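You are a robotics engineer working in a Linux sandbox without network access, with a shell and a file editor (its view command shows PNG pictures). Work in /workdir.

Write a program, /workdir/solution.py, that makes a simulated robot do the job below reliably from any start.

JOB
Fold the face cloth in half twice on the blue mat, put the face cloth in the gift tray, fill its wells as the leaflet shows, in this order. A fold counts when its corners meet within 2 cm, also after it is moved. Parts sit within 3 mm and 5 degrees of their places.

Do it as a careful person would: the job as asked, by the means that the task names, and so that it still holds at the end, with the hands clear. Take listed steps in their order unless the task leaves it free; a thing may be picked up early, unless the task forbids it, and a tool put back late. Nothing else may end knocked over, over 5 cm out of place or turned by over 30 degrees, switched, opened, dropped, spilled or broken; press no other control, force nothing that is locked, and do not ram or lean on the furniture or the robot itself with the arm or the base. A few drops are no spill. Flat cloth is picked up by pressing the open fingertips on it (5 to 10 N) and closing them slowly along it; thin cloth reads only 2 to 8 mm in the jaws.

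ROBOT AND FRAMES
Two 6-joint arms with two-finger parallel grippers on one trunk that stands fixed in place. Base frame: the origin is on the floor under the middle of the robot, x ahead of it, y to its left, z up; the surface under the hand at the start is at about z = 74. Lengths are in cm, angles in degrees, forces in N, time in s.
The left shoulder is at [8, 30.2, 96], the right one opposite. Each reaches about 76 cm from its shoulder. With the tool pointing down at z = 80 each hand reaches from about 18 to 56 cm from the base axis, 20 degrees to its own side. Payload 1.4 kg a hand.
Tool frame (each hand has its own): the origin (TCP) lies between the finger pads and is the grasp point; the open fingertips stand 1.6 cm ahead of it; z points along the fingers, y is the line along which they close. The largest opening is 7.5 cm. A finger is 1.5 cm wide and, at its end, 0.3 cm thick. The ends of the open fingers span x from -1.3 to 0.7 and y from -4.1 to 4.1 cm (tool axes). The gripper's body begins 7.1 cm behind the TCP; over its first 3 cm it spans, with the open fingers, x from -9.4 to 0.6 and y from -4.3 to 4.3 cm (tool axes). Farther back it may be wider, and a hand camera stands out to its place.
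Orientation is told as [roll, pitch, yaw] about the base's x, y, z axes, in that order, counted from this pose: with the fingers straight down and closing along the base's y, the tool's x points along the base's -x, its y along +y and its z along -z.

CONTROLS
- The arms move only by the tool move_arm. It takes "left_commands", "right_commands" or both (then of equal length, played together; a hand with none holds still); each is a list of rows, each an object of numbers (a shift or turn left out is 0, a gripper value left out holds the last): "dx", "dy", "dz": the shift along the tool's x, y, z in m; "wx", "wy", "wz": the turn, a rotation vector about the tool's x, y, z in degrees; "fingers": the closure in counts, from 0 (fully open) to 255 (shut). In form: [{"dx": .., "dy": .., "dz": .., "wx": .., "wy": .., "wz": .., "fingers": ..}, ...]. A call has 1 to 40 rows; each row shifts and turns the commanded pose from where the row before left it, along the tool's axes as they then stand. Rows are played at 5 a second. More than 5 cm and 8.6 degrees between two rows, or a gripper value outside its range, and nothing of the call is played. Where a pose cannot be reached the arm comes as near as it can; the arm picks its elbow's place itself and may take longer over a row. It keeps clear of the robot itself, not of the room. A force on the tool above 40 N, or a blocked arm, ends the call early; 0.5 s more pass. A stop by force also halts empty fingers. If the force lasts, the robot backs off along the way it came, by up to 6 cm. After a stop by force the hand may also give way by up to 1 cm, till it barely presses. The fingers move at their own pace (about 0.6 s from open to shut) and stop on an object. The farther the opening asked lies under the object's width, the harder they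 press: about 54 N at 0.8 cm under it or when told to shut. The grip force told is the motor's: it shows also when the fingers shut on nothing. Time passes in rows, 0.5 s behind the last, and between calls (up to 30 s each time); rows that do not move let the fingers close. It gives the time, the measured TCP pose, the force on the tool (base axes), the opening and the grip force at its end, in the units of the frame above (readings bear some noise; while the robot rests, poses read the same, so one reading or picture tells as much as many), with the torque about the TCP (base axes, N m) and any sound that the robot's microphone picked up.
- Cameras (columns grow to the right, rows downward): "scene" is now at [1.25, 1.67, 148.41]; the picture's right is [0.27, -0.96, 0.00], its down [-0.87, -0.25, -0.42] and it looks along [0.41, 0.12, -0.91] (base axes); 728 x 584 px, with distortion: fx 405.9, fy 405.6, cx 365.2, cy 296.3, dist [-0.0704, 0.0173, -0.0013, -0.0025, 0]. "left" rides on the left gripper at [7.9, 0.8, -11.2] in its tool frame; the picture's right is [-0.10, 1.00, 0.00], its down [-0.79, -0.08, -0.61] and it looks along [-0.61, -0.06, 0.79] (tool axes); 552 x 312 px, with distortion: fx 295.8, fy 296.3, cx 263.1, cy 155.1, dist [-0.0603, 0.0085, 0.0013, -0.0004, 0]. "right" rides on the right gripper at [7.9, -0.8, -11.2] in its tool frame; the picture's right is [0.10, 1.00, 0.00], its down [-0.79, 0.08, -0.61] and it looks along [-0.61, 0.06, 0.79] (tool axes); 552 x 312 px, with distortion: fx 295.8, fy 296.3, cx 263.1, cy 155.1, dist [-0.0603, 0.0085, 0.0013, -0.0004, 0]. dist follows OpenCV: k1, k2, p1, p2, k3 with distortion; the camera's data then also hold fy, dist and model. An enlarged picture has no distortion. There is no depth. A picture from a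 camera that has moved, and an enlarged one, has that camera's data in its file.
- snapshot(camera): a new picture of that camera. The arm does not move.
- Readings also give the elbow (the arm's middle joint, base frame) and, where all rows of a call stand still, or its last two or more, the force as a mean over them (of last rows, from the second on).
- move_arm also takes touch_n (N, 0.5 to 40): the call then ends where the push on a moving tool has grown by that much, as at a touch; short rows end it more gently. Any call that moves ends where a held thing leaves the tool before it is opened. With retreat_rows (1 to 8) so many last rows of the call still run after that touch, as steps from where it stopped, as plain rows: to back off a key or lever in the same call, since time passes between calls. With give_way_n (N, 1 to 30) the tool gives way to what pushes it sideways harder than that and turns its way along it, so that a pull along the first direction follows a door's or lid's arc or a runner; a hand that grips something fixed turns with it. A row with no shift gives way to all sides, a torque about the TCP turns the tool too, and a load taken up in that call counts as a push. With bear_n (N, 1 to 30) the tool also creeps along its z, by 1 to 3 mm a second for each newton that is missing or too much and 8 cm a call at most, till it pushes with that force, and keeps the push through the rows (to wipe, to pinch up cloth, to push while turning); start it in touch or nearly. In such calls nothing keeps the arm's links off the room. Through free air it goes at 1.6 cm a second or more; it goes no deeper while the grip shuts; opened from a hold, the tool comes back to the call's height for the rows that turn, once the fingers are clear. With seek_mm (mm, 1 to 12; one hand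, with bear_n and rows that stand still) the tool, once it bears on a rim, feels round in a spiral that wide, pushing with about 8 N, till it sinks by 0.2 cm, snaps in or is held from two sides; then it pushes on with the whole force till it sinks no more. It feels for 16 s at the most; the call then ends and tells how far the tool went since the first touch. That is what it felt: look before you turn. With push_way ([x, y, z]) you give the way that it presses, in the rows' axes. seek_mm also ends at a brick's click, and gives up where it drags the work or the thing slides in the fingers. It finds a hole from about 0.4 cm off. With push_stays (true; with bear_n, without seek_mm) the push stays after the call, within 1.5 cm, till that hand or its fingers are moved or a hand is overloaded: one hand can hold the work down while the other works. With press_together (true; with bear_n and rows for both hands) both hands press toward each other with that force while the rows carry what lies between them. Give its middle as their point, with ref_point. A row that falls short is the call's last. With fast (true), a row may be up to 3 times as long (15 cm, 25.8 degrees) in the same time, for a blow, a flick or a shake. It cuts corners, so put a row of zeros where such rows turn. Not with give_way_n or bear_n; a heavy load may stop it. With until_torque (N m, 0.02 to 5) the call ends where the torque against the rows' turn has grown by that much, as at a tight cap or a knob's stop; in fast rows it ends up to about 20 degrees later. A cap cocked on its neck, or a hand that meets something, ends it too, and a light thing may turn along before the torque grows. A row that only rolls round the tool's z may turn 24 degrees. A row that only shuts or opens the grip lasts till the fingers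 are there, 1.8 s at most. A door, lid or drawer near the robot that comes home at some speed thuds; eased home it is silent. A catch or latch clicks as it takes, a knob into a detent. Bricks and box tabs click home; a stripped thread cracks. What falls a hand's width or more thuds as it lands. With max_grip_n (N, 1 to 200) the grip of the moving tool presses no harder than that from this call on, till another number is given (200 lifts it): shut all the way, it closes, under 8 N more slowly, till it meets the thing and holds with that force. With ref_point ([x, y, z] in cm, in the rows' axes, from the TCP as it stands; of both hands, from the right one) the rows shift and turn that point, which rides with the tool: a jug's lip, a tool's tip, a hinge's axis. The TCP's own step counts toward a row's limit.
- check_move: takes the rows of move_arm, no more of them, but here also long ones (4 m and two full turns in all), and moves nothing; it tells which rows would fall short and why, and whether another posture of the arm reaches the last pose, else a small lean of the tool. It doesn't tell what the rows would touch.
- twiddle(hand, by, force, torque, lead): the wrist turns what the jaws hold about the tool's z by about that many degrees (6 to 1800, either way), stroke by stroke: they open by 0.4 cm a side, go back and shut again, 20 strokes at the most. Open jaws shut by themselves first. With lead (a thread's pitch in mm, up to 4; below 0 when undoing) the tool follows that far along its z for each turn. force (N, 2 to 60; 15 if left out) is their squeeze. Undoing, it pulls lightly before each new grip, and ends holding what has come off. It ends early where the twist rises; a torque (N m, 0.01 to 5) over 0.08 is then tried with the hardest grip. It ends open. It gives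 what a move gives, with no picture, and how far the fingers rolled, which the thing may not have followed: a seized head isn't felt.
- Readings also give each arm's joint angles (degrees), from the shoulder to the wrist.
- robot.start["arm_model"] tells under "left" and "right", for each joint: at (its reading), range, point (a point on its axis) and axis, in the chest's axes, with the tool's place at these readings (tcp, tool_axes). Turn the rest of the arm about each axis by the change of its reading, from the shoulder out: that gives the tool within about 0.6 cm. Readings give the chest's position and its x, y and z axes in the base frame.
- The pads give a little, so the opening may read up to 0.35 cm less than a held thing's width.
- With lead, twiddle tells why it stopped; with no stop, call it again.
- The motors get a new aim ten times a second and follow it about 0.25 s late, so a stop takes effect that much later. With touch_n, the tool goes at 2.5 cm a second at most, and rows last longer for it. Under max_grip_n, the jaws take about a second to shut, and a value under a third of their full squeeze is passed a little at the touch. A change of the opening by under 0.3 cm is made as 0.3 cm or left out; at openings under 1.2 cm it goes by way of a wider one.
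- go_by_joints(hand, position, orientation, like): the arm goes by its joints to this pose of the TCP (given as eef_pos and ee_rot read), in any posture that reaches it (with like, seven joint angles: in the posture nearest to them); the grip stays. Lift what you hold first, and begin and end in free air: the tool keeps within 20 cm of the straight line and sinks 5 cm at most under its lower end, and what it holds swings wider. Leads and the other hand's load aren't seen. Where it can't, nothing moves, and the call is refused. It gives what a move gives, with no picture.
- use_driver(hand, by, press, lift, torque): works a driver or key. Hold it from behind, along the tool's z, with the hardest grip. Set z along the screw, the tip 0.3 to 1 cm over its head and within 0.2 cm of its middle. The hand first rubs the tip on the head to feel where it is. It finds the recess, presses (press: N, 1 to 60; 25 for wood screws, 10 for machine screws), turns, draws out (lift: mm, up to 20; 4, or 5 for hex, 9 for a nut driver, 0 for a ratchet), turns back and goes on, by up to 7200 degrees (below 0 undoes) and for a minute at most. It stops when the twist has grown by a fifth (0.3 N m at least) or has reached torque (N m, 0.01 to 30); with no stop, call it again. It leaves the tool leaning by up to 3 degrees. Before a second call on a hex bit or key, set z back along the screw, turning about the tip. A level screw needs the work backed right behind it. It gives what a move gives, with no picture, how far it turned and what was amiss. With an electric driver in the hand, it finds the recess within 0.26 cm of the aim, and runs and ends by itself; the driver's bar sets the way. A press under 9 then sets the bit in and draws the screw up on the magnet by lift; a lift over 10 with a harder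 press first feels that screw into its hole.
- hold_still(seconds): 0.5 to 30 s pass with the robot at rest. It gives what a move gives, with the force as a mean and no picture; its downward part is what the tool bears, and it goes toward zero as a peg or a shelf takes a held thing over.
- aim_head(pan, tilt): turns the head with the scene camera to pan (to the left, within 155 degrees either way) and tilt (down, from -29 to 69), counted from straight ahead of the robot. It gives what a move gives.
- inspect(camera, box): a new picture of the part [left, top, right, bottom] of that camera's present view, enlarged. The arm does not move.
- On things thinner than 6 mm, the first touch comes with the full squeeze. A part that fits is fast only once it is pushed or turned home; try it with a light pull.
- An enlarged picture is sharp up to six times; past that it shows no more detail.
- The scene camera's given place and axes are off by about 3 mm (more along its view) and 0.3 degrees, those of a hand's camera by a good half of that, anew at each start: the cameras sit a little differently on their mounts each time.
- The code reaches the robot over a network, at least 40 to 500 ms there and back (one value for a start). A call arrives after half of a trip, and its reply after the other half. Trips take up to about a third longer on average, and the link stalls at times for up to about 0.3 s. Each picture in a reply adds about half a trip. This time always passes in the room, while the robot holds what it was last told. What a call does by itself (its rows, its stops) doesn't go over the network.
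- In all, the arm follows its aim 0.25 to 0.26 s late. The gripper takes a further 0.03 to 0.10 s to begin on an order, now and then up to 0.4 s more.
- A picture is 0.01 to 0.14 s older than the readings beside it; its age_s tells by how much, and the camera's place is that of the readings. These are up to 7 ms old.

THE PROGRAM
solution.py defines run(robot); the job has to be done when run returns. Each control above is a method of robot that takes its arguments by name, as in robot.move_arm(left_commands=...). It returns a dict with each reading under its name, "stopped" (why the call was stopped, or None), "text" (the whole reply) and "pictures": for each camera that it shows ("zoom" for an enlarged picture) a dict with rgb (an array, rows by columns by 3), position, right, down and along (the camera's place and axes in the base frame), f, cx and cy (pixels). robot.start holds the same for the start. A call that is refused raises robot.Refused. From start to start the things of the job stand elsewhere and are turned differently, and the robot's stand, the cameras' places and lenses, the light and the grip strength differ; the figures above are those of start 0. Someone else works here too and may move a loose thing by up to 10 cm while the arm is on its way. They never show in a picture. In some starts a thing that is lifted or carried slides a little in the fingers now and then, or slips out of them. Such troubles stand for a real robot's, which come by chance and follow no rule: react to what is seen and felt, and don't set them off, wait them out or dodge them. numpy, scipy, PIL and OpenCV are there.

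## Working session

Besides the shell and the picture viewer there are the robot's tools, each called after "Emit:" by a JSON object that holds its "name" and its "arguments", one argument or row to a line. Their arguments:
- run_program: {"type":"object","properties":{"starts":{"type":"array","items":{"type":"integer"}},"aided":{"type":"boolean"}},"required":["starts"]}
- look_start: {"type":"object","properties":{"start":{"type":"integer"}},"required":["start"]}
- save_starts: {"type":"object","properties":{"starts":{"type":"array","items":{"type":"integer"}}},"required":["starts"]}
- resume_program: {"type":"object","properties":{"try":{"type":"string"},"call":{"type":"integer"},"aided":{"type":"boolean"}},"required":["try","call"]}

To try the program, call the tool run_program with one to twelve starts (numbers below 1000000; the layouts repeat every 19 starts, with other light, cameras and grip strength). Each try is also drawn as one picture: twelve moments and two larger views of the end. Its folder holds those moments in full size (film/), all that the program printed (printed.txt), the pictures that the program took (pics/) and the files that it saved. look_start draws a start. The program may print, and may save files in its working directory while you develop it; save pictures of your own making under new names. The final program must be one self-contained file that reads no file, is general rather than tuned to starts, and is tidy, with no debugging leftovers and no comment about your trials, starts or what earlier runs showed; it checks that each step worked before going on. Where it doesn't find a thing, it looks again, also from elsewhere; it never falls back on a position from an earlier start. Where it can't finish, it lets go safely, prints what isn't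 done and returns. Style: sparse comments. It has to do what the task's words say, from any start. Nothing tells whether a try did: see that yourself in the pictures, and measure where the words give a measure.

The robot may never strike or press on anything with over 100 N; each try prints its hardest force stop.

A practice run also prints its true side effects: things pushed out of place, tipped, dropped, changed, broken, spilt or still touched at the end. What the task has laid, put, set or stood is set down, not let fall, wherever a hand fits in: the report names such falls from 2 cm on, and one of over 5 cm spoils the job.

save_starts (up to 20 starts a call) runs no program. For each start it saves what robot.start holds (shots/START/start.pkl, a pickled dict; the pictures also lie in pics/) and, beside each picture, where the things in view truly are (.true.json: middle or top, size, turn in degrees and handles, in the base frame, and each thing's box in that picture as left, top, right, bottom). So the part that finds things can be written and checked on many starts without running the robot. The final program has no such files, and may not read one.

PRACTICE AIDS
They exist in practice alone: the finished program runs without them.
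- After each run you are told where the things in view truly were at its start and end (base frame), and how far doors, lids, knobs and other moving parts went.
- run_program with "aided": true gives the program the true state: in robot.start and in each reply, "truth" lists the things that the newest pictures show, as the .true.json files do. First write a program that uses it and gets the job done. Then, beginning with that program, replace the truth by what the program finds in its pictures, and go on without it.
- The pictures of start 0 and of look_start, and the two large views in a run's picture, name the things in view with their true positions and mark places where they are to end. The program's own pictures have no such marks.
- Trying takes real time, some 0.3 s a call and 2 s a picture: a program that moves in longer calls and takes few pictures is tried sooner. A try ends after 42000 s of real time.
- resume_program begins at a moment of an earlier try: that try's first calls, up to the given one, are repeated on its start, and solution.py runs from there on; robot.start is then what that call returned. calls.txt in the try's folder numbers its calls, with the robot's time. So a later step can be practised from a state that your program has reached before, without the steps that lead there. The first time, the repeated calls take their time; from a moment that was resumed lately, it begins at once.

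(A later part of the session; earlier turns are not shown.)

```bash
cd /workdir && cat src/i_worker.py src/z_run.py src/h_room.py
```

```text
class Worker(Body):
    """The robot at the table: what it has seen there, and its ways between the things."""
    PARKED = {'left': (116, 33, 99, 0, 0, 0), 'right': (-35, 24, 98, 0, 0, 0)}
    GAZES = ((24, 58), (50, 62), (-8, 62))

    def __init__(self, robot):
        super().__init__(robot)
        self.room = Room()
        self.gaze = self.view = self.mat = self.mat_front = self.mat_area = self.back = None
        self.tray = self.board = self.ground = None
        self.goods, self.found, self.packed, self.cloth_packed = make_goods(), {}, [], False
        self.doubts, self.trail = [], 52

    def raised(self, hand, pose, z):
        """That pose, lifted to at least z and drawn in as far as the arm needs for it."""
        polar = hand.kin.polar(*pose)
        if polar[2] >= z:
            return pose
        x = grid(np.arange(0, 12, 1.5), np.arange(0, 31, 10))
        x = x[np.argsort(x[:, 0] + x[:, 1] / 5)]
        polar[2] = z
        p, R = hand.kin.pose(polar - x[:, :1] * [0, 1, 0, 0, 0, 0] - x[:, 1:] * [0, 0, 0, 0, 0, 1])
        best = np.minimum(hand.margin(p, R), 2.5).argmax()
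        return p[best], R[best]

    def route(self, hand, p, R):
        """The way up, and the way round and down to this pose, as low as it can be."""
        hand.resync()
        load, enough, bulges = (None, 1.5, (0,)) if hand.load is None else (hand.load.points, 1.1, (0, 5, -5, 10, -10, 15, -15))
        for z, bulge in product(np.arange(MAT_Z + 3, MAT_Z + 27, 1.5 if load is None else 0.8), bulges):
            start, goal = self.raised(hand, hand.aim, z), self.raised(hand, (p, R), z)
            poses = hand.kin.arc(start, goal, 48, bulge)
            if bulge and hand.margin(*poses)[4:-4].min() < 3:
                continue
            gaps = self.room.clearance(hand, *poses, hand.opening, (), load)
            if gaps.min() > enough or gaps.min() > min(gaps[0], gaps[-1]) - 0.2 and z > MAT_Z + 12:
                break
        else:
            bulge = 0
        count = 1 + int(max(dist(start[0], goal[0]) / 6 + abs(bulge) / 2, np.linalg.norm(to_rotvec(start[1].T @ goal[1])) / 22,
                            abs(hand.kin.polar(*start)[3] - hand.kin.polar(*goal)[3]) / 22))
        onward = list(zip(*hand.kin.arc(start, goal, count, bulge))) + [(p, R)] * int(goal[0][2] > p[2] + 0.01)
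        return [start] * (start is not hand.aim), onward

    def travel(self, hand, p, R):
        up, onward = self.route(hand, p, R)
        if up:
            self.move({hand: up})
            self.settle([hand], 0.4, 1)
        self.move({hand: onward}, step=4.3 if hand.load is None else 3.1)

    def parked(self, hand):
        return dist(hand.p, hand.kin.pose(self.PARKED[hand.name])[0]) < 3

    def park(self, *hands):
        paths = {hand: sum(self.route(hand, *hand.kin.pose(self.PARKED[hand.name])), [])
                 for hand in hands or self.hands if not self.parked(hand)}
        if paths:
            length = max(map(len, paths.values()))
            self.move({hand: path + path[-1:] * (length - len(path)) for hand, path in paths.items()})

    def turn_head(self, gaze):
        if gaze != self.gaze:
            self.robot.aim_head(pan=gaze[0], tilt=gaze[1])
            self.gaze, self.view = gaze, self.snap()

    def find_mat(self):
        self.turn_head(self.GAZES[0])
        self.mat = mat_colour(self.view, cover(self.view, [at(rectangle((18, 35), (42, 20)), MAT_Z)]))
        blue = colour_shares(self.view, self.mat)['mat']
        strip = grid(np.arange(20.5, 40, 0.25), np.arange(-5, 45, 1.0), [MAT_Z]).reshape(-1, 50, 3)
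        rows = sample(blue, self.view.project(strip)).mean(1)
        self.mat_front = strip[np.argmax(rows > 0.6 * rows.max()), 0, 0]
        patches = ndi.label(ndi.binary_opening(blue > 0.5, iterations=2))[0]
        largest = patches == 1 + np.bincount(patches.ravel(), minlength=2)[1:].argmax()
        self.mat_area = outline_round(self.view.on_level(np.argwhere(largest)[::7, ::-1], MAT_Z))

    def spot_wooden(self, kind, known, hiding=()):
        """The tray or the board, where it was known to be or elsewhere in view; None if it is not made out."""
        for thing, enough in [(copy.copy(known), 0.6)] * (known is not None) + [(None, 0.5)]:
            if thing is None:
                view = self.snap()
                thing = search_wooden(view, kind, self.robot_in(view) | cover(view, hiding), known)
            view = self.zoom(self.view, thing.box(), 10)
            hidden = self.robot_in(view) | cover(view, list(hiding) + (self.contents(thing) if kind is Tray else []))
            if fit_wooden(view, thing, (10, 6, 4, 3, 2), hidden) > enough:
                return thing

    def find_wooden(self, kind, known):
        for gaze in self.GAZES:
            self.turn_head(gaze)
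            thing = self.spot_wooden(kind, known)
            if thing:
                break
        self.turn_head(self.GAZES[0])
        if not thing:
            raise Mishap('the %s is not to be seen' % kind.__name__.lower())
        return thing

    def find_tray(self):
        self.note_tray(self.find_wooden(Tray, self.tray))

    def tray_moved(self, hiding=()):
        """Looks, as far as the arms and these solids let it be seen, whether the tray is still in its place."""
        tray = self.spot_wooden(Tray, self.tray, hiding)
        if tray and dist(tray.box(), self.tray.box()).max() > 0.7:
            self.hold_still(2)
            self.note_tray(self.spot_wooden(Tray, tray, hiding) or tray)
            return True
        return False

    def note_tray(self, tray):
        self.tray = tray
        self.room.put('tray', tray.solids())
        self.room.put('cloth', self.cloth_solid(tray))
        for good in self.packed:
            self.place(seated(good, tray))
        self.back = max(59.0, tray.box()[:, 0].max() + 2)
        self.room.put('leaflet', [at(rectangle((15, 45), (self.back + 15 + step / 3, 10)), MAT_Z + step + 6) for step in range(0, 25, 6)])

    def cloth_solid(self, tray):
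        return [tray.world(grid((-14.7, 1.7), (-8.2, 8.2), (0.5, 4.0)))] * self.cloth_packed

    def contents(self, tray):
        return self.cloth_solid(tray) + [seated(good, tray).solid() for good in self.packed]

    def place(self, found):
        self.found[found.good.name] = found
        self.room.put(found.good.name, [found.solid()])

    def lose(self, good, near):
        """Forgets where a good is; the search for it begins near there."""
        self.found.pop(good.name, None)
        self.room.put(good.name, [])
        self.trail = near[1]

    def doubt(self, found):
        self.doubts.append(found)
        self.lose(found.good, found.p)

    def others(self, good):
        return [found.solid() for found in self.found.values() if found.good is not good]

    def sight(self, view, near, hiding=(), floor=0.0):
        return Sight(view, self.mat, near, self.robot_in(view) | cover(view, hiding), floor)

    def follow_goods(self):
        """Fits the loose goods anew where they were, and forgets those that have gone."""
        known = [found for found in self.found.values() if found.good not in self.packed]
        if known:
            points = np.vstack([found.solid() for found in known])
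            sight = self.sight(self.zoom(self.view, points, 12), points.mean(0))
        for before in known:
            found = refit(sight, before, self.ground, (0.3, 0.3, 3, 3, 3), (0.2, 0.15, 0.1, 0.08, 0.08))
            self.place(found)
            if found.score < max(0.7, 0.8 * before.score):
                self.lose(found.good, found.p)

    def search(self, goods, area, hiding=()):
        """The likeliest poses of these goods in that part of the table."""
        view = self.zoom(self.view, [at(area, MAT_Z), at(area, MAT_Z + 6)])
        sight = self.sight(view, at(area.mean(0), MAT_Z), self.others(None) + list(hiding))
        return [found for found in (seek_good(sight, good, self.ground, area) for good in goods) if found]

    def seek_goods(self):
        """Searches the mat, part by part, and then the tray for the goods whose places are not known."""
        def lost():
            return [good for good in self.goods if good.name not in self.found]
        strips = [(self.trail, 0.0)] + [(y, 0.1) for y in (52, 14, -22) if abs(y - self.trail) > 8]
        parts = [(rectangle((23, 26), (37, y)), [self.tray.box()], odds) for y, odds in strips] + [(self.tray.box()[:4, :2], [], 0.2)]
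        options = []
        for gaze, (area, hiding, odds) in product(self.GAZES, parts):
            if not lost():
                break
            self.turn_head(gaze)
            for found in self.search(lost(), area, hiding):
                doubts = sum(doubt.good is found.good and dist(doubt.p, found.p) < 2.5 for doubt in self.doubts)
                options.append((found.score - odds - 0.12 * doubts, found))
            enough = 1.03 if hiding else 0.8 if gaze != self.GAZES[-1] else 0.62
            for worth, found in sorted(options, key=lambda option: -option[0]):
                if worth > enough and found.good in lost():
                    self.place(found)
        self.turn_head(self.GAZES[0])

    def close_look(self, found):
        """The good's pose from an enlarged picture, whichever way up it lies."""
        sight, good = self.sight(self.zoom(self.view, found.solid(), 12), found.p), found.good
        other = seek_good(sight, good, self.ground, circle(4, found.p[:2]))
        fits = [refit(sight, one, self.ground, (0.2, 0.2, 3, 6, 6), FINE) for one in (found, other) if one]
        self.place(fits[-1] if fits[-1].score > fits[0].score + 0.04 else fits[0])
        return self.found[good.name]

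    def survey(self):
        self.find_tray()
        self.board = self.find_wooden(Board, self.board)
        self.room.put('board', [self.board.box()])
        self.ground = Ground(self.board, self.tray, self.cloth_packed)
        self.follow_goods()
        self.seek_goods()

    def fingers_in(self, view, hand):
        return cover(view, [solid @ hand.R.T + hand.p for solid in finger_solids(hand.opening)], 4)

    def robot_in(self, view):
        """A mask of the arms and their stand in a picture of the scene camera."""
        cube, solids = grid((-1, 1), (-1, 1), (-1, 1)), [STAND]
        for hand in self.hands:
            joints = hand.kin.chain(hand.p, hand.R)[1][1:5]
            solids += [np.vstack([a + 4.5 * cube, b + 4.5 * cube]) for a, b in zip(joints, joints[1:])]
            parts = finger_solids(hand.opening) + [CAMERA + 2 * cube, hand.kin.wrist + UP * 3 + 4.5 * cube]
            parts += [] if hand.load is None else [hand.load.points]
            solids += [part @ hand.R.T + hand.p for part in parts]
        return cover(view, solids, 2)

    def view_tray(self, hand):
        """Looks at the tray with the wrist turned three ways, and more if a look fails."""
        x = grid(np.arange(-180, 180, 15), np.arange(-10, 41, 10), (-20, 0, 20), (22, 26, 30, 34), (2, 8))
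        R = grip_axes(*x[:, :3].T)
        gaze = R @ unit([-0.55, 0, 0.84])
        p = self.tray.world(x[:, 4:] * [1, 0, 0]) - gaze * x[:, 3:4] - R @ CAMERA
        fit = np.nonzero((p[:, 2] > MAT_Z + 9) & (self.room.ease(hand, p, R, 7.5) > 1.9))[0]
        roll = hand.kin.chain(p[fit], R[fit])[0][:, 5]
        cost = x[fit, 3] / 8 + 3 * gaze[fit, 2] + abs(x[fit, 2]) / 60 - x[fit, 4] / 12
        for tried, wanted in enumerate((-70, 0, 70, 35, -35)):
            if len(hand.looks) >= 3 or tried - len(hand.looks) > 1 or not len(fit):
                break
            best = fit[np.argmin(cost + abs(roll - wanted) / 20)]
            self.travel(hand, p[best], R[best])
            view = self.snap(hand)
            placed = place_camera(view, self.tray, self.fingers_in(view, hand), (6.0, 2.0) if len(hand.looks) < 2 else (2.0, 0.7))
            if placed:
                hand.learn(view.shifted(placed[0]), placed[1])
        self.park(hand)

    def calibrate(self, hand):
        """Learns an arm's errors; looks taken while the tray was moved are thrown away."""
        for _ in range(3):
            before = self.tray.box()
            self.view_tray(hand)
            self.find_tray()
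            if dist(before, self.tray.box()).max() < 0.4 and len(hand.looks) > 1:
                return
            hand.forget()
        raise Mishap('the %s camera does not make out the tray' % hand.name)

    def get_ready(self):
        self.park()
        self.find_mat()
        self.survey()
        for hand in self.hands:
            self.calibrate(hand)


def run(robot):
    worker = Worker(robot)
    folder, packer = Folder(worker), Packer(worker)
    try:
        worker.get_ready()
        folder.fold_and_pack()
        packer.fill_wells()
        print('The cloth is folded and in the tray, and the wells are filled.')
    except (Mishap, robot.Refused) as mishap:
        left = ['first fold', 'second fold', 'cloth into the tray'][folder.done:]
        left += ['%s into its well' % good.name for good in worker.goods if good not in worker.packed]
        print('Stopped, as %s. Not done: %s.' % (mishap, ', '.join(left)))
        for tidy in (packer.put_away, packer.back_off):
            with suppress(Mishap, robot.Refused):
                tidy()


FINGERTIP = np.array([-0.1, 0.0, 1.6])
STAND = at(rectangle((20, 42), (-3.5, 0)), 89.5)
CAMERA = np.array([7.9, 0.0, -11.2])
# Along a finger: z, the least and the greatest x, and the thickness.
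FINGER = np.array([[-7.2, -9.0, 0.7, 2.6], [-4.3, -7.0, 0.7, 2.6], [-1.2, -2.6, 0.5, 0.8], [1.65, -0.6, 0.35, 0.35]])


def finger_solids(opening):
    """The two fingers and the gripper's body in tool axes, each as the corners of a convex solid."""
    finger = np.vstack([grid((low, high), (opening / 2, opening / 2 + thick), [z]) for z, low, high, thick in FINGER])
    return [finger, finger * [1, -1, 1], grid((-9.4, 0.8), (-4.4, 4.4), (-6.3, -8.0))]


def finger_points(opening):
    levels = np.array([1.65, 0.8, 0, -1.2, -2.3, -3.3, -4.3, -5.7, -7.2])
    slices = zip(levels, *(np.interp(levels, FINGER[:, 0], FINGER[:, k]) for k in (1, 2, 3)))
    finger = np.vstack([grid(np.linspace(low, high, 2 + int((high - low) / 1.6)), (opening / 2, opening / 2 + thick), [z])
                        for z, low, high, thick in slices])
    return np.vstack([finger, finger * [1, -1, 1]])


def hand_balls():
    """The rest of the hand as rows of x, y, z and radius."""
    body = grid(np.linspace(-8.2, -0.6, 5), np.linspace(-3.1, 3.1, 4), [-8.3], [1.6])
    return np.vstack([body, [[-4.4, 0, -12.5, 5.0], [-4.4, 0, -16.6, 4.5], [4.0, 0, -12.5, 2.0], [8.0, 0, -11.8, 2.4]]])


def outline_round(points):
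    flat = np.asarray(points, np.float32)[:, :2].copy()
    return cv2.approxPolyDP(cv2.convexHull(flat), 0.08, True)[:, 0].astype(float)


class Room:
    """What stands on and round the table, as upright prisms."""
    BALLS = hand_balls()

    def __init__(self):
        self.prisms = {}
        self.put('stand', [STAND])

    def put(self, name, solids):
        self.prisms[name] = [(outline_round(solid), solid[:, 2].max()) for solid in solids]

    def gap(self, points, radii=0.0, but=(), far=4.0):
        """How far, up to far, each set of points or balls is from the nearest thing."""
        gaps, radii = np.full(points.shape[:-1], far), np.broadcast_to(radii, points.shape[:-1])
        for name, prisms in self.prisms.items():
            for outline, top in prisms if name not in but else ():
                reach = (radii + far)[..., None]
                near = ((points < at(outline.max(0), top) + reach) & (points > at(outline.min(0), 0) - reach)).all(-1)
                apart = np.maximum(outside_by(outline, points[near]), points[near][:, 2] - top) - radii[near]
                gaps[near] = np.minimum(gaps[near], apart)
        return gaps.min(-1)

    def clearance(self, hand, p, R, opening, but=(), load=None):
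        """The gap between the arm, with the tool at each of these poses, and the things."""
        def placed(points):
            return points @ R.swapaxes(-1, -2) + p[..., None, :]
        _, _, elbow, knuckle, _, _ = hand.kin.chain(p, R)[1]
        arm = np.stack([knuckle, 0.75 * knuckle + 0.25 * elbow, 0.5 * (knuckle + elbow)], -2)
        balls = np.concatenate([placed(self.BALLS[:, :3]), arm], -2)
        radii = np.r_[self.BALLS[:, 3], 5.0, 4.5, 4.5]
        fingers = finger_points(opening)
        gaps = [self.gap(balls, radii, but) - 0.4, self.gap(placed(fingers), 0.0, but),
                (balls[..., 2] - radii).min(-1) - MAT_Z - 0.4, placed(fingers[fingers[:, 2] < -3])[..., 2].min(-1) - MAT_Z]
        return np.min(gaps + ([] if load is None else [self.gap(placed(load), 0.0, but), placed(load)[..., 2].min(-1) - MAT_Z]), 0)

    def ease(self, hand, p, R, opening, but=(), load=None):
        """The lesser of that gap and the room left in the joints, at six degrees to the cm."""
        ease = np.atleast_1d(hand.margin(p, R) / 6)
        p, R, fit = p.reshape(-1, 3), R.reshape(-1, 3, 3), ease.reshape(-1)
        reached = np.nonzero(fit > 0)[0]
        for some in np.array_split(reached, 1 + len(reached) // 500) if len(reached) else ():
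            fit[some] = np.minimum(fit[some], self.clearance(hand, p[some], R[some], opening, but, load))
        return fit.reshape(ease.shape)
```

```bash
cd /workdir && cat src/c_motion.py; cat tools/full.sh; cat exp/log.py exp/glog.py exp/full.py; cat tools/dry1.txt; cat tools/ed.py
```

```text
class Mishap(Exception):
    """A step did not work."""


def persist(step, back_off, done, most):
    """Repeats a step until the work is done, and backs off after each mishap."""
    mishap = None
    for _ in range(most):
        try:
            if mishap:
                print('Trying again, as %s.' % mishap)
                back_off()
            mishap = None
            step()
        except Mishap as raised:
            mishap = raised
        if done():
            return
    raise mishap or Mishap('the tries ran out')


class Hand:
    """One arm. Its joints read with constant errors, which are learnt from its camera's pictures of the tray."""
    # Joint offsets, turn and shift of the arm's base, turn and shift of the camera's mount.
    FAULT_SPREAD = np.array([0.6, 0.6, 0.7, 2.5, 2.5, 3.0] + [0.3] * 3 + [0.5] * 3 + [0.2] * 6)
    PLAY = np.array([0.25] * 3 + [0.1] * 3)

    def __init__(self, name, start):
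        self.name, self.side = name, 1 if name == 'left' else -1
        self.kin = Kinematics(start['arm_model'][name], np.array(start['chest position'], float))
        self.fault, self.looks, self.load = np.zeros(18), [], None
        self.read(start)
        self.resync()
        self.width = self.opening

    def forget(self):
        self.fault, self.looks = np.zeros(18), []
        self.p, self.R = self.reading
        self.resync()

    def read(self, reply):
        self.reading = np.array(reply[self.name + '_eef_pos'], float), from_rpy(reply[self.name + '_ee_rot'])
        self.opening, self.grip = float(reply[self.name + '_opening']), float(reply[self.name + '_gripper_force'])
        self.p, self.R = self.true(*self.reading, self.fault)

    def resync(self):
        self.order, self.aim = self.reading, (self.p, self.R)

    def true(self, p, R, fault):
        """Where the tool truly is when it is read at this pose."""
        _, points, axes = self.kin.chain(p, R)
        spins = [axis * offset for axis, offset in zip(axes, fault)]
        for point, spin in zip(points[::-1] + [at((40, 0), MAT_Z)], spins[::-1] + [fault[6:9]]):
            Q = from_rotvec(spin)
            p, R = point + apply(Q, p - point), Q @ R
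        return p + fault[9:12], R

    def told(self, p, R, rounds=4):
        """The pose to ask for, to get the tool truly to this one."""
        q, Q = p, R
        for _ in range(rounds):
            a, A = self.true(q, Q, self.fault)
            q, Q = q + p - a, R @ A.swapaxes(-1, -2) @ Q
        return q, Q

    def margin(self, p, R):
        return self.kin.margin(*self.told(p, R, 1))

    def camera(self, mount, reading, fault):
        p, R = self.true(*reading, fault)
        return p + R @ (mount[0] + fault[15:]), R @ from_rotvec(fault[12:15]) @ mount[1]

    def learn(self, view, covariance):
        """Takes in a picture whose camera has been put in its true place."""
        def misses(fault):
            found = [fault / self.FAULT_SPREAD]
            for view, weight in self.looks:
                p, R = self.camera(view.mount, view.reading, fault)
                found.append(weight @ np.r_[to_rotvec(R @ view.R.T), p - view.pos])
            return np.concatenate(found)
        self.looks.append((view, np.linalg.cholesky(np.linalg.inv(covariance + np.diag(self.PLAY ** 2))).T))
        self.fault = least_squares(misses, self.fault, loss='soft_l1', f_scale=2, diff_step=1e-4, max_nfev=8).x
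        self.p, self.R = self.true(*self.reading, self.fault)
        self.aim = self.true(*self.order, self.fault)

    def rows_to(self, order, count, width):
        (start, axes), rows = self.order, []
        whole = to_rotvec(axes.T @ order[1])
        for share in np.arange(1, count + 1) / count:
            p, R = self.order
            q, Q = self.kin.within_reach(start + (order[0] - start) * share, axes @ from_rotvec(whole * share))
            shift, spin = R.T @ (q - p), to_rotvec(R.T @ Q)
            shift, spin = (v * min(1, most / (np.linalg.norm(v) + 1e-9)) for v, most in ((shift, 4.95), (spin, 8.5)))
            rows.append(dict(zip(('dx', 'dy', 'dz', 'wx', 'wy', 'wz'), np.r_[(shift / 100).round(5), spin.round(2)].tolist())))
            if width != self.width:
                rows[-1]['fingers'] = counts(self.width + (width - self.width) * share)
            self.order = p + R @ shift, R @ from_rotvec(spin)
        self.width = width
        return rows


def counts(width):
    return int(round(255 * (1 - np.clip(width, 0, 7.5) / 7.5)))


class Body:
    """The robot's calls, in true poses."""

    def __init__(self, robot):
        self.robot = robot
        self.hands = self.left, self.right = Hand('left', robot.start), Hand('right', robot.start)

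    def note(self, reply):
        for hand in self.hands:
            if hand.name + '_eef_pos' in reply:
                hand.read(reply)
        return reply

    def play(self, rows, may_stop=False, **options):
        for first in range(0, max(map(len, rows.values())), 40):
            commands = {hand.name + '_commands': some[first:first + 40] for hand, some in rows.items()}
            try:
                reply = self.note(self.robot.move_arm(**commands, **options))
            except self.robot.Refused as refusal:
                reply = {'stopped': 'a move was refused: %s' % refusal}
            stop = reply['stopped'] or next((key for key in reply if 'out of reach' in key), None)
            if stop or 'bear_n' in options:
                for hand in rows:
                    hand.resync()
            if stop and not may_stop:
                raise Mishap(stop)
            if stop:
                return stop

    def move(self, paths, step=4.3, spin=7.5, **options):
        """Straight lines through {hand: [(place, axes), ...]}, the hands in step; a third entry is the opening."""
        rows = {hand: [] for hand in paths}
        for goals in zip(*paths.values()):
            orders = [hand.told(np.asarray(goal[0], float), goal[1]) for hand, goal in zip(paths, goals)]
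            count = max(max(dist(p, hand.order[0]) / step, np.linalg.norm(to_rotvec(hand.order[1].T @ R)) / spin)
                        for hand, (p, R) in zip(paths, orders))
            for hand, goal, order in zip(paths, goals, orders):
                rows[hand] += hand.rows_to(order, max(1, int(np.ceil(count))), goal[2] if len(goal) > 2 else hand.width)
                hand.aim = np.asarray(goal[0], float), goal[1]
        return self.play(rows, **options)

    def go(self, hand, p, R=None, **options):
        return self.move({hand: [(p, hand.aim[1] if R is None else R)]}, **options)

    def stay(self, hand, count, **options):
        return self.play({hand: [{'dx': 0.0}] * count}, **options)

    def hold_still(self, seconds):
        self.note(self.robot.hold_still(seconds=seconds))

    def jaws(self, hands, width, **options):
        for hand in hands:
            hand.width = width
        return self.play({hand: [{'fingers': counts(width)}] for hand in hands}, **options)

    def settle(self, hands, within=0.12, rounds=3):
        """Makes up for what the soft joints leave the tools short of their aims."""
        aims = {hand: [hand.aim] for hand in hands}
        for _ in range(rounds):
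            if all(dist(hand.p, hand.aim[0]) < within for hand in hands):
                break
            for hand in hands:
                hand.resync()
            self.move(aims)

    def snap(self, hand=None):
        camera = hand.name if hand else 'scene'
        view = View(self.note(self.robot.snapshot(camera=camera))['pictures'][camera])
        if hand:
            p, R = view.reading = hand.reading
            view.mount = R.T @ (view.pos - p), R.T @ view.R
            view.pos, view.R = hand.camera(view.mount, view.reading, hand.fault)
        return view

    def zoom(self, view, points, pad=6):
        px = view.project(np.reshape(points, (-1, 3)))
        lo = np.clip(px.min(0) - pad, 0, [view.w - 20, view.h - 20])
        hi = np.clip(px.max(0) + pad, lo + 19, [view.w - 1, view.h - 1])
        box = [int(lo[0]), int(lo[1]), int(hi[0]), int(hi[1])]
        return View(self.note(self.robot.inspect(camera='scene', box=box))['pictures']['zoom'])
#!/bin/bash
# whole program + logging -> solution.py
cd /workdir; cat src/*.py exp/log.py exp/glog.py exp/full.py "$@" > solution.py; python3 -m py_compile solution.py && wc -l solution.py; python3 -m pyflakes solution.py 2>/dev/null | head


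import pickle, time, traceback
np.set_printoptions(precision=1, suppress=True, linewidth=200)
TRAYS = {0: [43.5, -9.1], 1: [34.8, -13.6], 2: [33.3, 1.6], 3: [38.1, -16.0], 4: [35.0, -18.1], 5: [38.8, -7.8], 6: [37.2, -21.2], 7: [36.2, -16.1], 8: [38.7, -21.5], 9: [35.4, -2.5], 10: [47.1, -3.0], 11: [32.5, -17.3], 12: [42.7, 0.9], 13: [35.2, -19.8], 14: [35.6, -18.7], 15: [36.8, -6.4], 16: [33.3, -14.8], 17: [33.2, -5.3], 18: [35.6, -12.1]}
ARM_MODEL = {'left': {'at': [-7.2, 15.17, 0.0, 92.04, 72.65, 90.25, -7.48], 'range': [[-148.0, 173.0], [-88.0, 118.0], [0.0, 0.0], [2.0, 175.0], [-88.0, 88.0], [2.0, 178.0], [-118.0, 118.0]], 'point': [[6.0, 30.0, -4.09], [7.98, 30.25, 0.0], [7.98, 30.25, 0.0], [14.84, 31.11, 25.48], [39.82, 34.27, 23.96], [43.76, 34.77, 16.57], [39.85, 34.29, 13.03]], 'axis': [[0.0, 0.0, -1.0], [-0.1253, 0.9921, 0.0], [0.0, 0.0, 0.0], [-0.1253, 0.9921, 0.0], [-0.1253, 0.9921, 0.0], [0.9921, 0.1253, 0.0025], [-0.0019, -0.0046, 1.0]], 'slides': [False, False, False, False, False, False, False], 'tcp': [35.47, 34.37, -0.08], 'tool_axes': [[-1.0, 0.0049, -0.0019], [0.0049, 1.0, 0.0046], [0.0019, 0.0046, -1.0]]}, 'right': {'at': [49.86, 28.6, 0.0, 73.27, 77.72, 89.64, 49.62], 'range': [[-148.0, 173.0], [-88.0, 118.0], [0.0, 0.0], [2.0, 175.0], [-88.0, 88.0], [2.0, 178.0], [-118.0, 118.0]], 'point': [[6.0, -30.0, -4.09], [7.29, -28.47, 0.0], [7.29, -28.47, 0.0], [15.43, -18.81, 23.18], [31.68, 0.46, 24.01], [34.27, 3.52, 16.64], [31.72, 0.54, 13.08]], 'axis': [[0.0, 0.0, 1.0], [-0.7645, 0.6446, 0.0], [0.0, 0.0, 0.0], [-0.7645, 0.6446, 0.0], [-0.7645, 0.6446, 0.0], [-0.6446, -0.7645, -0.0072], [-0.0001, 0.0096, -1.0]], 'slides': [False, False, False, False, False, False, False], 'tcp': [27.32, 0.64, -0.01], 'tool_axes': [[-1.0, -0.0042, 0.0001], [-0.0042, 0.9999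, 0.0096], [-0.0001, 0.0096, -1.0]]}}
T0, STATE, LOG = time.time(), {'time': 0, 'truth': {}}, []


def log(*a):
    with open('log.txt', 'a') as f:
        print('%4.0f/%4.0f' % (STATE['time'], time.time() - T0), *a, file=f)


def remember(reply):
    STATE['time'], STATE['reply'] = reply.get('time', STATE['time']), reply
    for t in reply.get('truth', []):
        if 'centre' in t:
            STATE['truth'][t['name']] = dict(t, time=STATE['time'])


def cloth():
    t = STATE['truth'].get('face cloth')
    return '' if not t else str(t['own_corners']).replace(', ', ',') + ' o%.2f t%.1f' % (t['lies_open'], t['top_z']) + ' (old)' * (t['time'] < STATE['time'] - 1)


def mismatch():
    t = STATE['truth'].get('face cloth')
    if not t:
        return ''
    c = np.array(t['own_corners'])[:, :2]
    return ' '.join('%d%d:%.1f' % (i, j, dist(c[i], c[j])) for i, j in ((0, 3), (1, 2), (0, 1), (2, 3), (0, 2), (1, 3)) if dist(c[i], c[j]) < 12)


_note, _play = Body.note, Body.play


def note(self, reply):
    remember(reply)
    return _note(self, reply)


def play(self, rows, may_stop=False, **options):
    try:
        return _play(self, rows, may_stop, **options)
    finally:
        r = STATE['reply']
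        log('  ', '%dr' % max(map(len, rows.values())), *(k for k in options if k != 'push_way'), r['stopped'] or '',
            *('%s%s e%s Fz%.0f o%.2f' % (h.name[0], h.p, (10 * (h.p - h.aim[0])).round().astype(int), r[h.name + '_force'][2], h.opening) for h in rows),
            cloth() if STATE.get('cloth') else '')
        if r['stopped'] or any('out of reach' in k for k in r):
            log('TEXT', r['text'].replace('\n', ' | ')[:900])


Body.note, Body.play = note, play


def traced(cls, *names):
    for name in names:
        def wrapper(self, *a, _f=getattr(cls, name), _n=name, **k):
            log('>', _n)
            out = _f(self, *a, **k)
            if out is not None:
                log('<', _n, str(out).replace('\n', '')[:200])
            return out
        setattr(cls, name, wrapper)


def layout(robot):
    remember(robot.start)
    robot.start.setdefault('arm_model', ARM_MODEL)
    t = STATE['truth'].get('gift tray')
    return min(TRAYS, key=lambda n: dist(TRAYS[n], t['centre'][:2])) if t else -1


def rel(ahead):
    c = np.array(STATE['truth']['face cloth']['own_corners'])[:, :2]
    M = np.array([way(ahead), way(ahead + 90)])[:, :2]
    pairs = [(i, j) for i in range(4) for j in range(i) if dist(c[i], c[j]) < 12]
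    return ' '.join('%d-%d(%.1f %.1f)' % (i, j, *(M @ (c[i] - c[j]))) for i, j in pairs if i + j != 2 and i + j != 4) + ' max %.1f' % max([dist(c[i], c[j]) for i, j in pairs] or [99])

NAMES = dict(tin='balm tin', fizzer='bath fizzer', bottle='bath oil bottle', brush='nail brush', soap='lilac soap')
TRUE_WELL = {k: v.mean(0) for k, v in Tray.WELLS.items()}


def true_good(name):
    t, tr = STATE['truth'].get(NAMES[name]), STATE['truth'].get('gift tray')
    if not t:
        return ''
    c = np.array(t['centre'], float)
    loc = (c - tr['centre']) @ turn(UP, tr['yaw'] + 90)
    off = loc[:2] - TRUE_WELL[name]
    return '%s t%s y%s' % (c, t['tilt'], t['yaw']) + (' WELL%s' % (10 * off).round().astype(int)) * int(abs(off).max() < 3) + ' (old)' * (t['time'] < STATE['time'] - 1)


def note_good(self, what, hand, view, seen, before):
    if what == 'seat':
        seat = seated(seen.good, self.worker.tray)
        log('    seat', seen.good.name, 'in %.2f (%.1f) free %.2f d%s t%.0f' % (seen.score, 10 * dist(seen.p, seat.p), before.score, (10 * (before.p - seat.p)).round().astype(int), tilt_of(before.R)), true_good(seen.good.name))
        hand = self.worker.left
    else:
        log('   ', what, 'd%s r%s s%.2f' % ((10 * (seen.p - before.p) @ (hand.R if what == 'feel' else np.eye(3))).round().astype(int),
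            (to_rotvec(seen.R @ before.R.T) @ hand.R).round().astype(int), seen.score), true_good(seen.good.name))
    im, g = view.rgb.copy(), seen.good
    eye = (view.pos - seen.p) @ seen.R
    a, b = (((eye - g.points) * n).sum(-1) > 0 for n in (g.one, g.other))
    for q in view.project(g.points[np.where(g.smooth, a ^ b, a | b)] @ seen.R.T + seen.p):
        cv2.circle(im, tuple(np.round(q * 8).astype(int)), 8, (255, 0, 0), -1, cv2.LINE_AA, 3)
    STATE['n'] = STATE.get('n', 0) + 1
    if what != 'well':
        cv2.imwrite('g%03d_%s_%s.png' % (STATE['n'], what, g.name), im[..., ::-1])
        pickle.dump(dict(view=view.__dict__, p=hand.p, R=hand.R, o=hand.opening, mat=self.worker.mat, name=g.name, before=(before.p, before.R),
                         seen=(seen.p, seen.R), truth=STATE['truth'], tray=self.worker.tray.pose), open('g%03d_%s.pkl' % (STATE['n'], what), 'wb'))


Packer.note = note_good
_plan = Planner.plan


def plan(self, found):
    STATE['good'] = found.good.name
    out = _plan(self, found)
    log('PLAN', found.good.name, found.p, 'tilt %.0f s%.2f' % (tilt_of(found.R), found.score), true_good(found.good.name), '->', out[0].name, 'yaw %.0f lean %d w%.1f fit %.1f' % (out[1].yaw, out[1].lean, out[1].width, self.best[1]), out[2])
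    return out


Planner.plan = plan
_print = print


def print(*a, **k):
    if not k:
        log('PRINT', *a)
    _print(*a, **k)

_cloth = cloth
cloth = lambda: true_good(STATE['good']) if STATE.get('good') else _cloth()
_pc = place_camera


def place_camera(*a):
    out = _pc(*a)
    log('    tray', out and 'x%s sd%s' % (out[0], (10 * np.sqrt(np.diag(out[1]))).round(1)))
    return out

traced(Folder, 'pinch', 'plan_drag', 'laid_corners', 'quad', 'corner_leads', 'shortfall', 'unmoved', 'plan_spread', 'back_off')
traced(Worker, 'tray_moved')
traced(Packer, 'try_well', 'back_off')
_fw = fit_wooden


def fit_wooden(view, thing, reaches, hidden=None):
    out = _fw(view, thing, reaches, hidden)
    if reaches[0] == 10:
        log('    wood', type(thing).__name__, thing.pose, '%.2f' % out)
    return out


def dump(w, f):
    pickle.dump({'%.1f' % STATE['time']: ([h.fault.tolist() for h in w.hands], f.ahead, f.side)}, open('state.pkl', 'ab'))


def after(cls, name, then):
    def wrapper(self, *a, _f=getattr(cls, name), **k):
        STATE['good'] = a[0].name if name == 'pack' else STATE.get('good')
        out = _f(self, *a, **k)
        then(self, *a)
        return out
    setattr(cls, name, wrapper)


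def cloth_step(name):
    def then(f):
        f.worker.snap()
        dump(f.worker, f)
        if 'face cloth' in STATE['truth']:
            log('==', name, cloth(), f.side, rel(f.ahead))
    after(Folder, name, then)


for _n in ('fold_once', 'fold_twice', 'to_tray'):
    cloth_step(_n)
after(Packer, 'pack', lambda k, g: log('==', g.name, true_good(g.name)))
after(Worker, 'get_ready', lambda w: (log('== ready', *[(len(h.looks), h.fault[:6]) for h in w.hands], *['%s %.2f' % (n, f.score) for n, f in w.found.items()]), STATE.update(cloth=1)))
_sighted = Folder.sighted


def sighted(self, hold, height):
    out = _sighted(self, hold, height)
    log('    sighted', hold.hand.name, 'none' if out is hold else '%.2f' % ((out.edge - hold.edge) @ -way(hold.inward)), hold.edge, '%.0f' % hold.inward, 'lean', hold.lean)
    return out


Folder.sighted = sighted
_bear = Packer.bear


def bear(self, hand, force, rows, **k):
    g = hand.load.good
    if force == 5 and NAMES[g.name] in STATE['truth']:
        t, tr = STATE['truth'][NAMES[g.name]], STATE['truth']['gift tray']
        off = np.array(t['centre']) - tr['centre'] - turn(UP, tr['yaw'] + 90) @ at(TRUE_WELL[g.name], 0)
        log('    AIM', g.name, hand.name, 'lean', hand.load.lean, 'w', hand.load.width, (10 * off @ turn(UP, heading(-hand.R[:, 0]))).round()[:2])
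    return _bear(self, hand, force, rows, **k)


Packer.bear = bear
_run = run


def run(robot):
    log('layout', layout(robot))
    try:
        _run(robot)
    except Exception as e:
        log(traceback.format_exc())
        print(repr(e))
    robot.aim_head(pan=0, tilt=58)
    t = STATE['truth'].get('gift tray')
    if t:
        w = Body(robot)
        w.zoom(w.snap(), np.array(t['centre']) + grid((-17, 17), (-17, 17), [0]))
        log('== end', *[n + ' ' + true_good(n).split('WELL')[-1] for n in NAMES], _cloth(), rel(0))
Folder.END.least=Folder.STACK.least=0
Worker.tray_moved=lambda s,h=():False
Folder.unmoved=lambda s:True
w.snap=lambda h=None:asview(w.d['scene'],View)
Folder.laid_corners=lambda s,o,a:np.array([o+way(a+90*k)[:2]*15 for k in (-1,1)])
it=iter([np.array([1.,2.]),np.array([0.,0.]),np.array([1.,1.])])
Folder.corner_leads=lambda s,c:next(it)
f.fold_once();_print('fold1',w.robot.calls,w.robot.rows,f.side,f.ahead,f.laid)
o=way(f.ahead)[:2]
Folder.quad=lambda s,n,l:np.array([f.laid[0],f.laid[0]+15*o,f.laid[1]+15*o,f.laid[1]])
it2=iter([np.array([.5,.5]),np.array([.6,.5])]*9)
_es=Folder.edge_seen
def es(s,*a):
    _es(s,*a);return next(it2)
Folder.edge_seen=es
f.fold_twice();_print('fold2',w.robot.calls,w.robot.rows)
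m=f.laid.mean(0);a,b=(f.laid[0],m) if f.side>0 else (m,f.laid[1])
Folder.quad=lambda s,n,l:np.array([a,a+15*o,b+15*o,b])
Folder.check_in_tray=lambda s:None
f.to_tray();_print('tray',w.robot.calls,w.robot.rows)
def sub(f,a,b):
    f='/workdir/'+f;s=open(f).read(); assert s.count(a)==1,(f,a[:60],s.count(a)); open(f,'w').write(s.replace(a,b))
def between(f,a,b,new):
    """replace from a up to (not including) b; b None = end"""
    f='/workdir/'+f;s=open(f).read(); assert s.count(a)==1,(f,a,s.count(a)); i=s.index(a);j=s.index(b,i+1) if b else len(s); open(f,'w').write(s[:i]+new+s[j:])
```

```bash
cd /workdir && cat tools/t68.py; ls data | head -100 | tr '\n' ' '
```

```text
"""draw-in of the second fold against how the layers were held"""
import sys,re,pickle,numpy as np
np.set_printoptions(precision=1,suppress=True)
for r in sys.argv[1:]:
  try:
    L=open('/workdir/'+r+'/log.txt').read().split('\n')
    st={}
    with open('/workdir/'+r+'/state.pkl','rb') as f:
        while True:
            try: st.update(pickle.load(f))
            except EOFError: break
    _,ahead,side=list(st.values())[0]
    i=[k for k,l in enumerate(L) if '== fold_once' in l][0];j=[k for k,l in enumerate(L) if '== fold_twice' in l][0]
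    a=np.radians(ahead);M=np.array([[np.cos(a),np.sin(a)],[side*np.sin(a),-side*np.cos(a)]])
    C=lambda l:np.array(eval(re.search(r'\[\[.*\]\]',l)[0]))
    c0=C(L[i]);u=c0[:,:2]@M.T;order=np.lexsort((c0[:,2],u[:,1]<u[:,1].mean()));order=order[[0,1,3,2]];o=c0[order[0],:2]
    rows=[]
    for l in L[i:j+1]:
        m=re.search(r' (\d+r) .*?([lr])\[([-\d. ]+)\] e(\[.*?\]) Fz(\S+) o(\S+)',l)
        if '[[' in l and m and 'quad' not in l:
            c=C(l)[order];p=np.array(m[3].split(),float)
            rows.append((float(m[6]),np.r_[M@(p[:2]-o),p[2]-74],np.c_[(c[:,:2]-o)@M.T,c[:,2]-74],float(re.search(r't(\d+\.\d)',l)[1])))
    k=max(k for k,x in enumerate(rows) if x[0]<2);g=max(q for q in range(k) if rows[q][0]>2)
    A,H,E=rows[g][2],rows[k],rows[-1][2];D=lambda c,s:c[1,1]-c[0,1]+s*(c[2,1]-c[3,1])
    print(r[-7:],'grip a%.1f u%.1f'%(rows[g][1][0]-A[3,0],rows[g][1][1]-A[3,1]),'3-0 before',(A[2]-A[3])[:2],'o%.2f'%H[0],'held 3',H[2][2]-H[1],'0',H[2][3]-H[1],'hand u%.1f'%H[1][1],'D %.1f'%(D(E,1)-D(A,-1)),'u0 %.1f u3 %.1f'%(E[3,1],E[2,1]),'a0 %.1f a3 %.1f'%(E[3,0]-H[1][0]+rows[g][1][0]-A[3,0],E[2,0]-H[1][0]+rows[g][1][0]-A[2,0]),'top',rows[-1][3])
  except Exception as e: print(r,repr(e))
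cal21.pkl cal27.pkl cal29.pkl cal31.pkl cal37.pkl cal45.pkl calfit.pkl found0.pkl found1.pkl found10.pkl found11.pkl found12.pkl found13.pkl found14.pkl found15.pkl found16.pkl found17.pkl found18.pkl found2.pkl found3.pkl found4.pkl found5.pkl found6.pkl found7.pkl found8.pkl found9.pkl held.pkl r022 r023 r025 r026_57 r026_58 r026_59 r026_60 r026_61 r026_62 r027_63 r027_64 r027_65 r027_66 r027_67 r027_68 r028_69 r028_70 r028_71 r028_72 r028_73 r028_74 r028_75 r028_76 r028_77 r028_78 r028_79 r028_80 r029_88 r029_89 r029_90 r029_91 r029_97 r029_99 r030_114 r030_115 r030_117 r030_120 r030_121 r030_122 r031_133 r031_135 r031_140 r031_143 r031_146 r031_147 steps1.pkl steps3.pkl survey0.pkl survey1.pkl survey10.pkl survey11.pkl survey12.pkl survey13.pkl survey14.pkl survey15.pkl survey16.pkl survey17.pkl survey18.pkl survey2.pkl survey3.pkl survey4.pkl survey5.pkl survey6.pkl survey7.pkl survey8.pkl survey9.pkl # NOTES (keep up to date)
```

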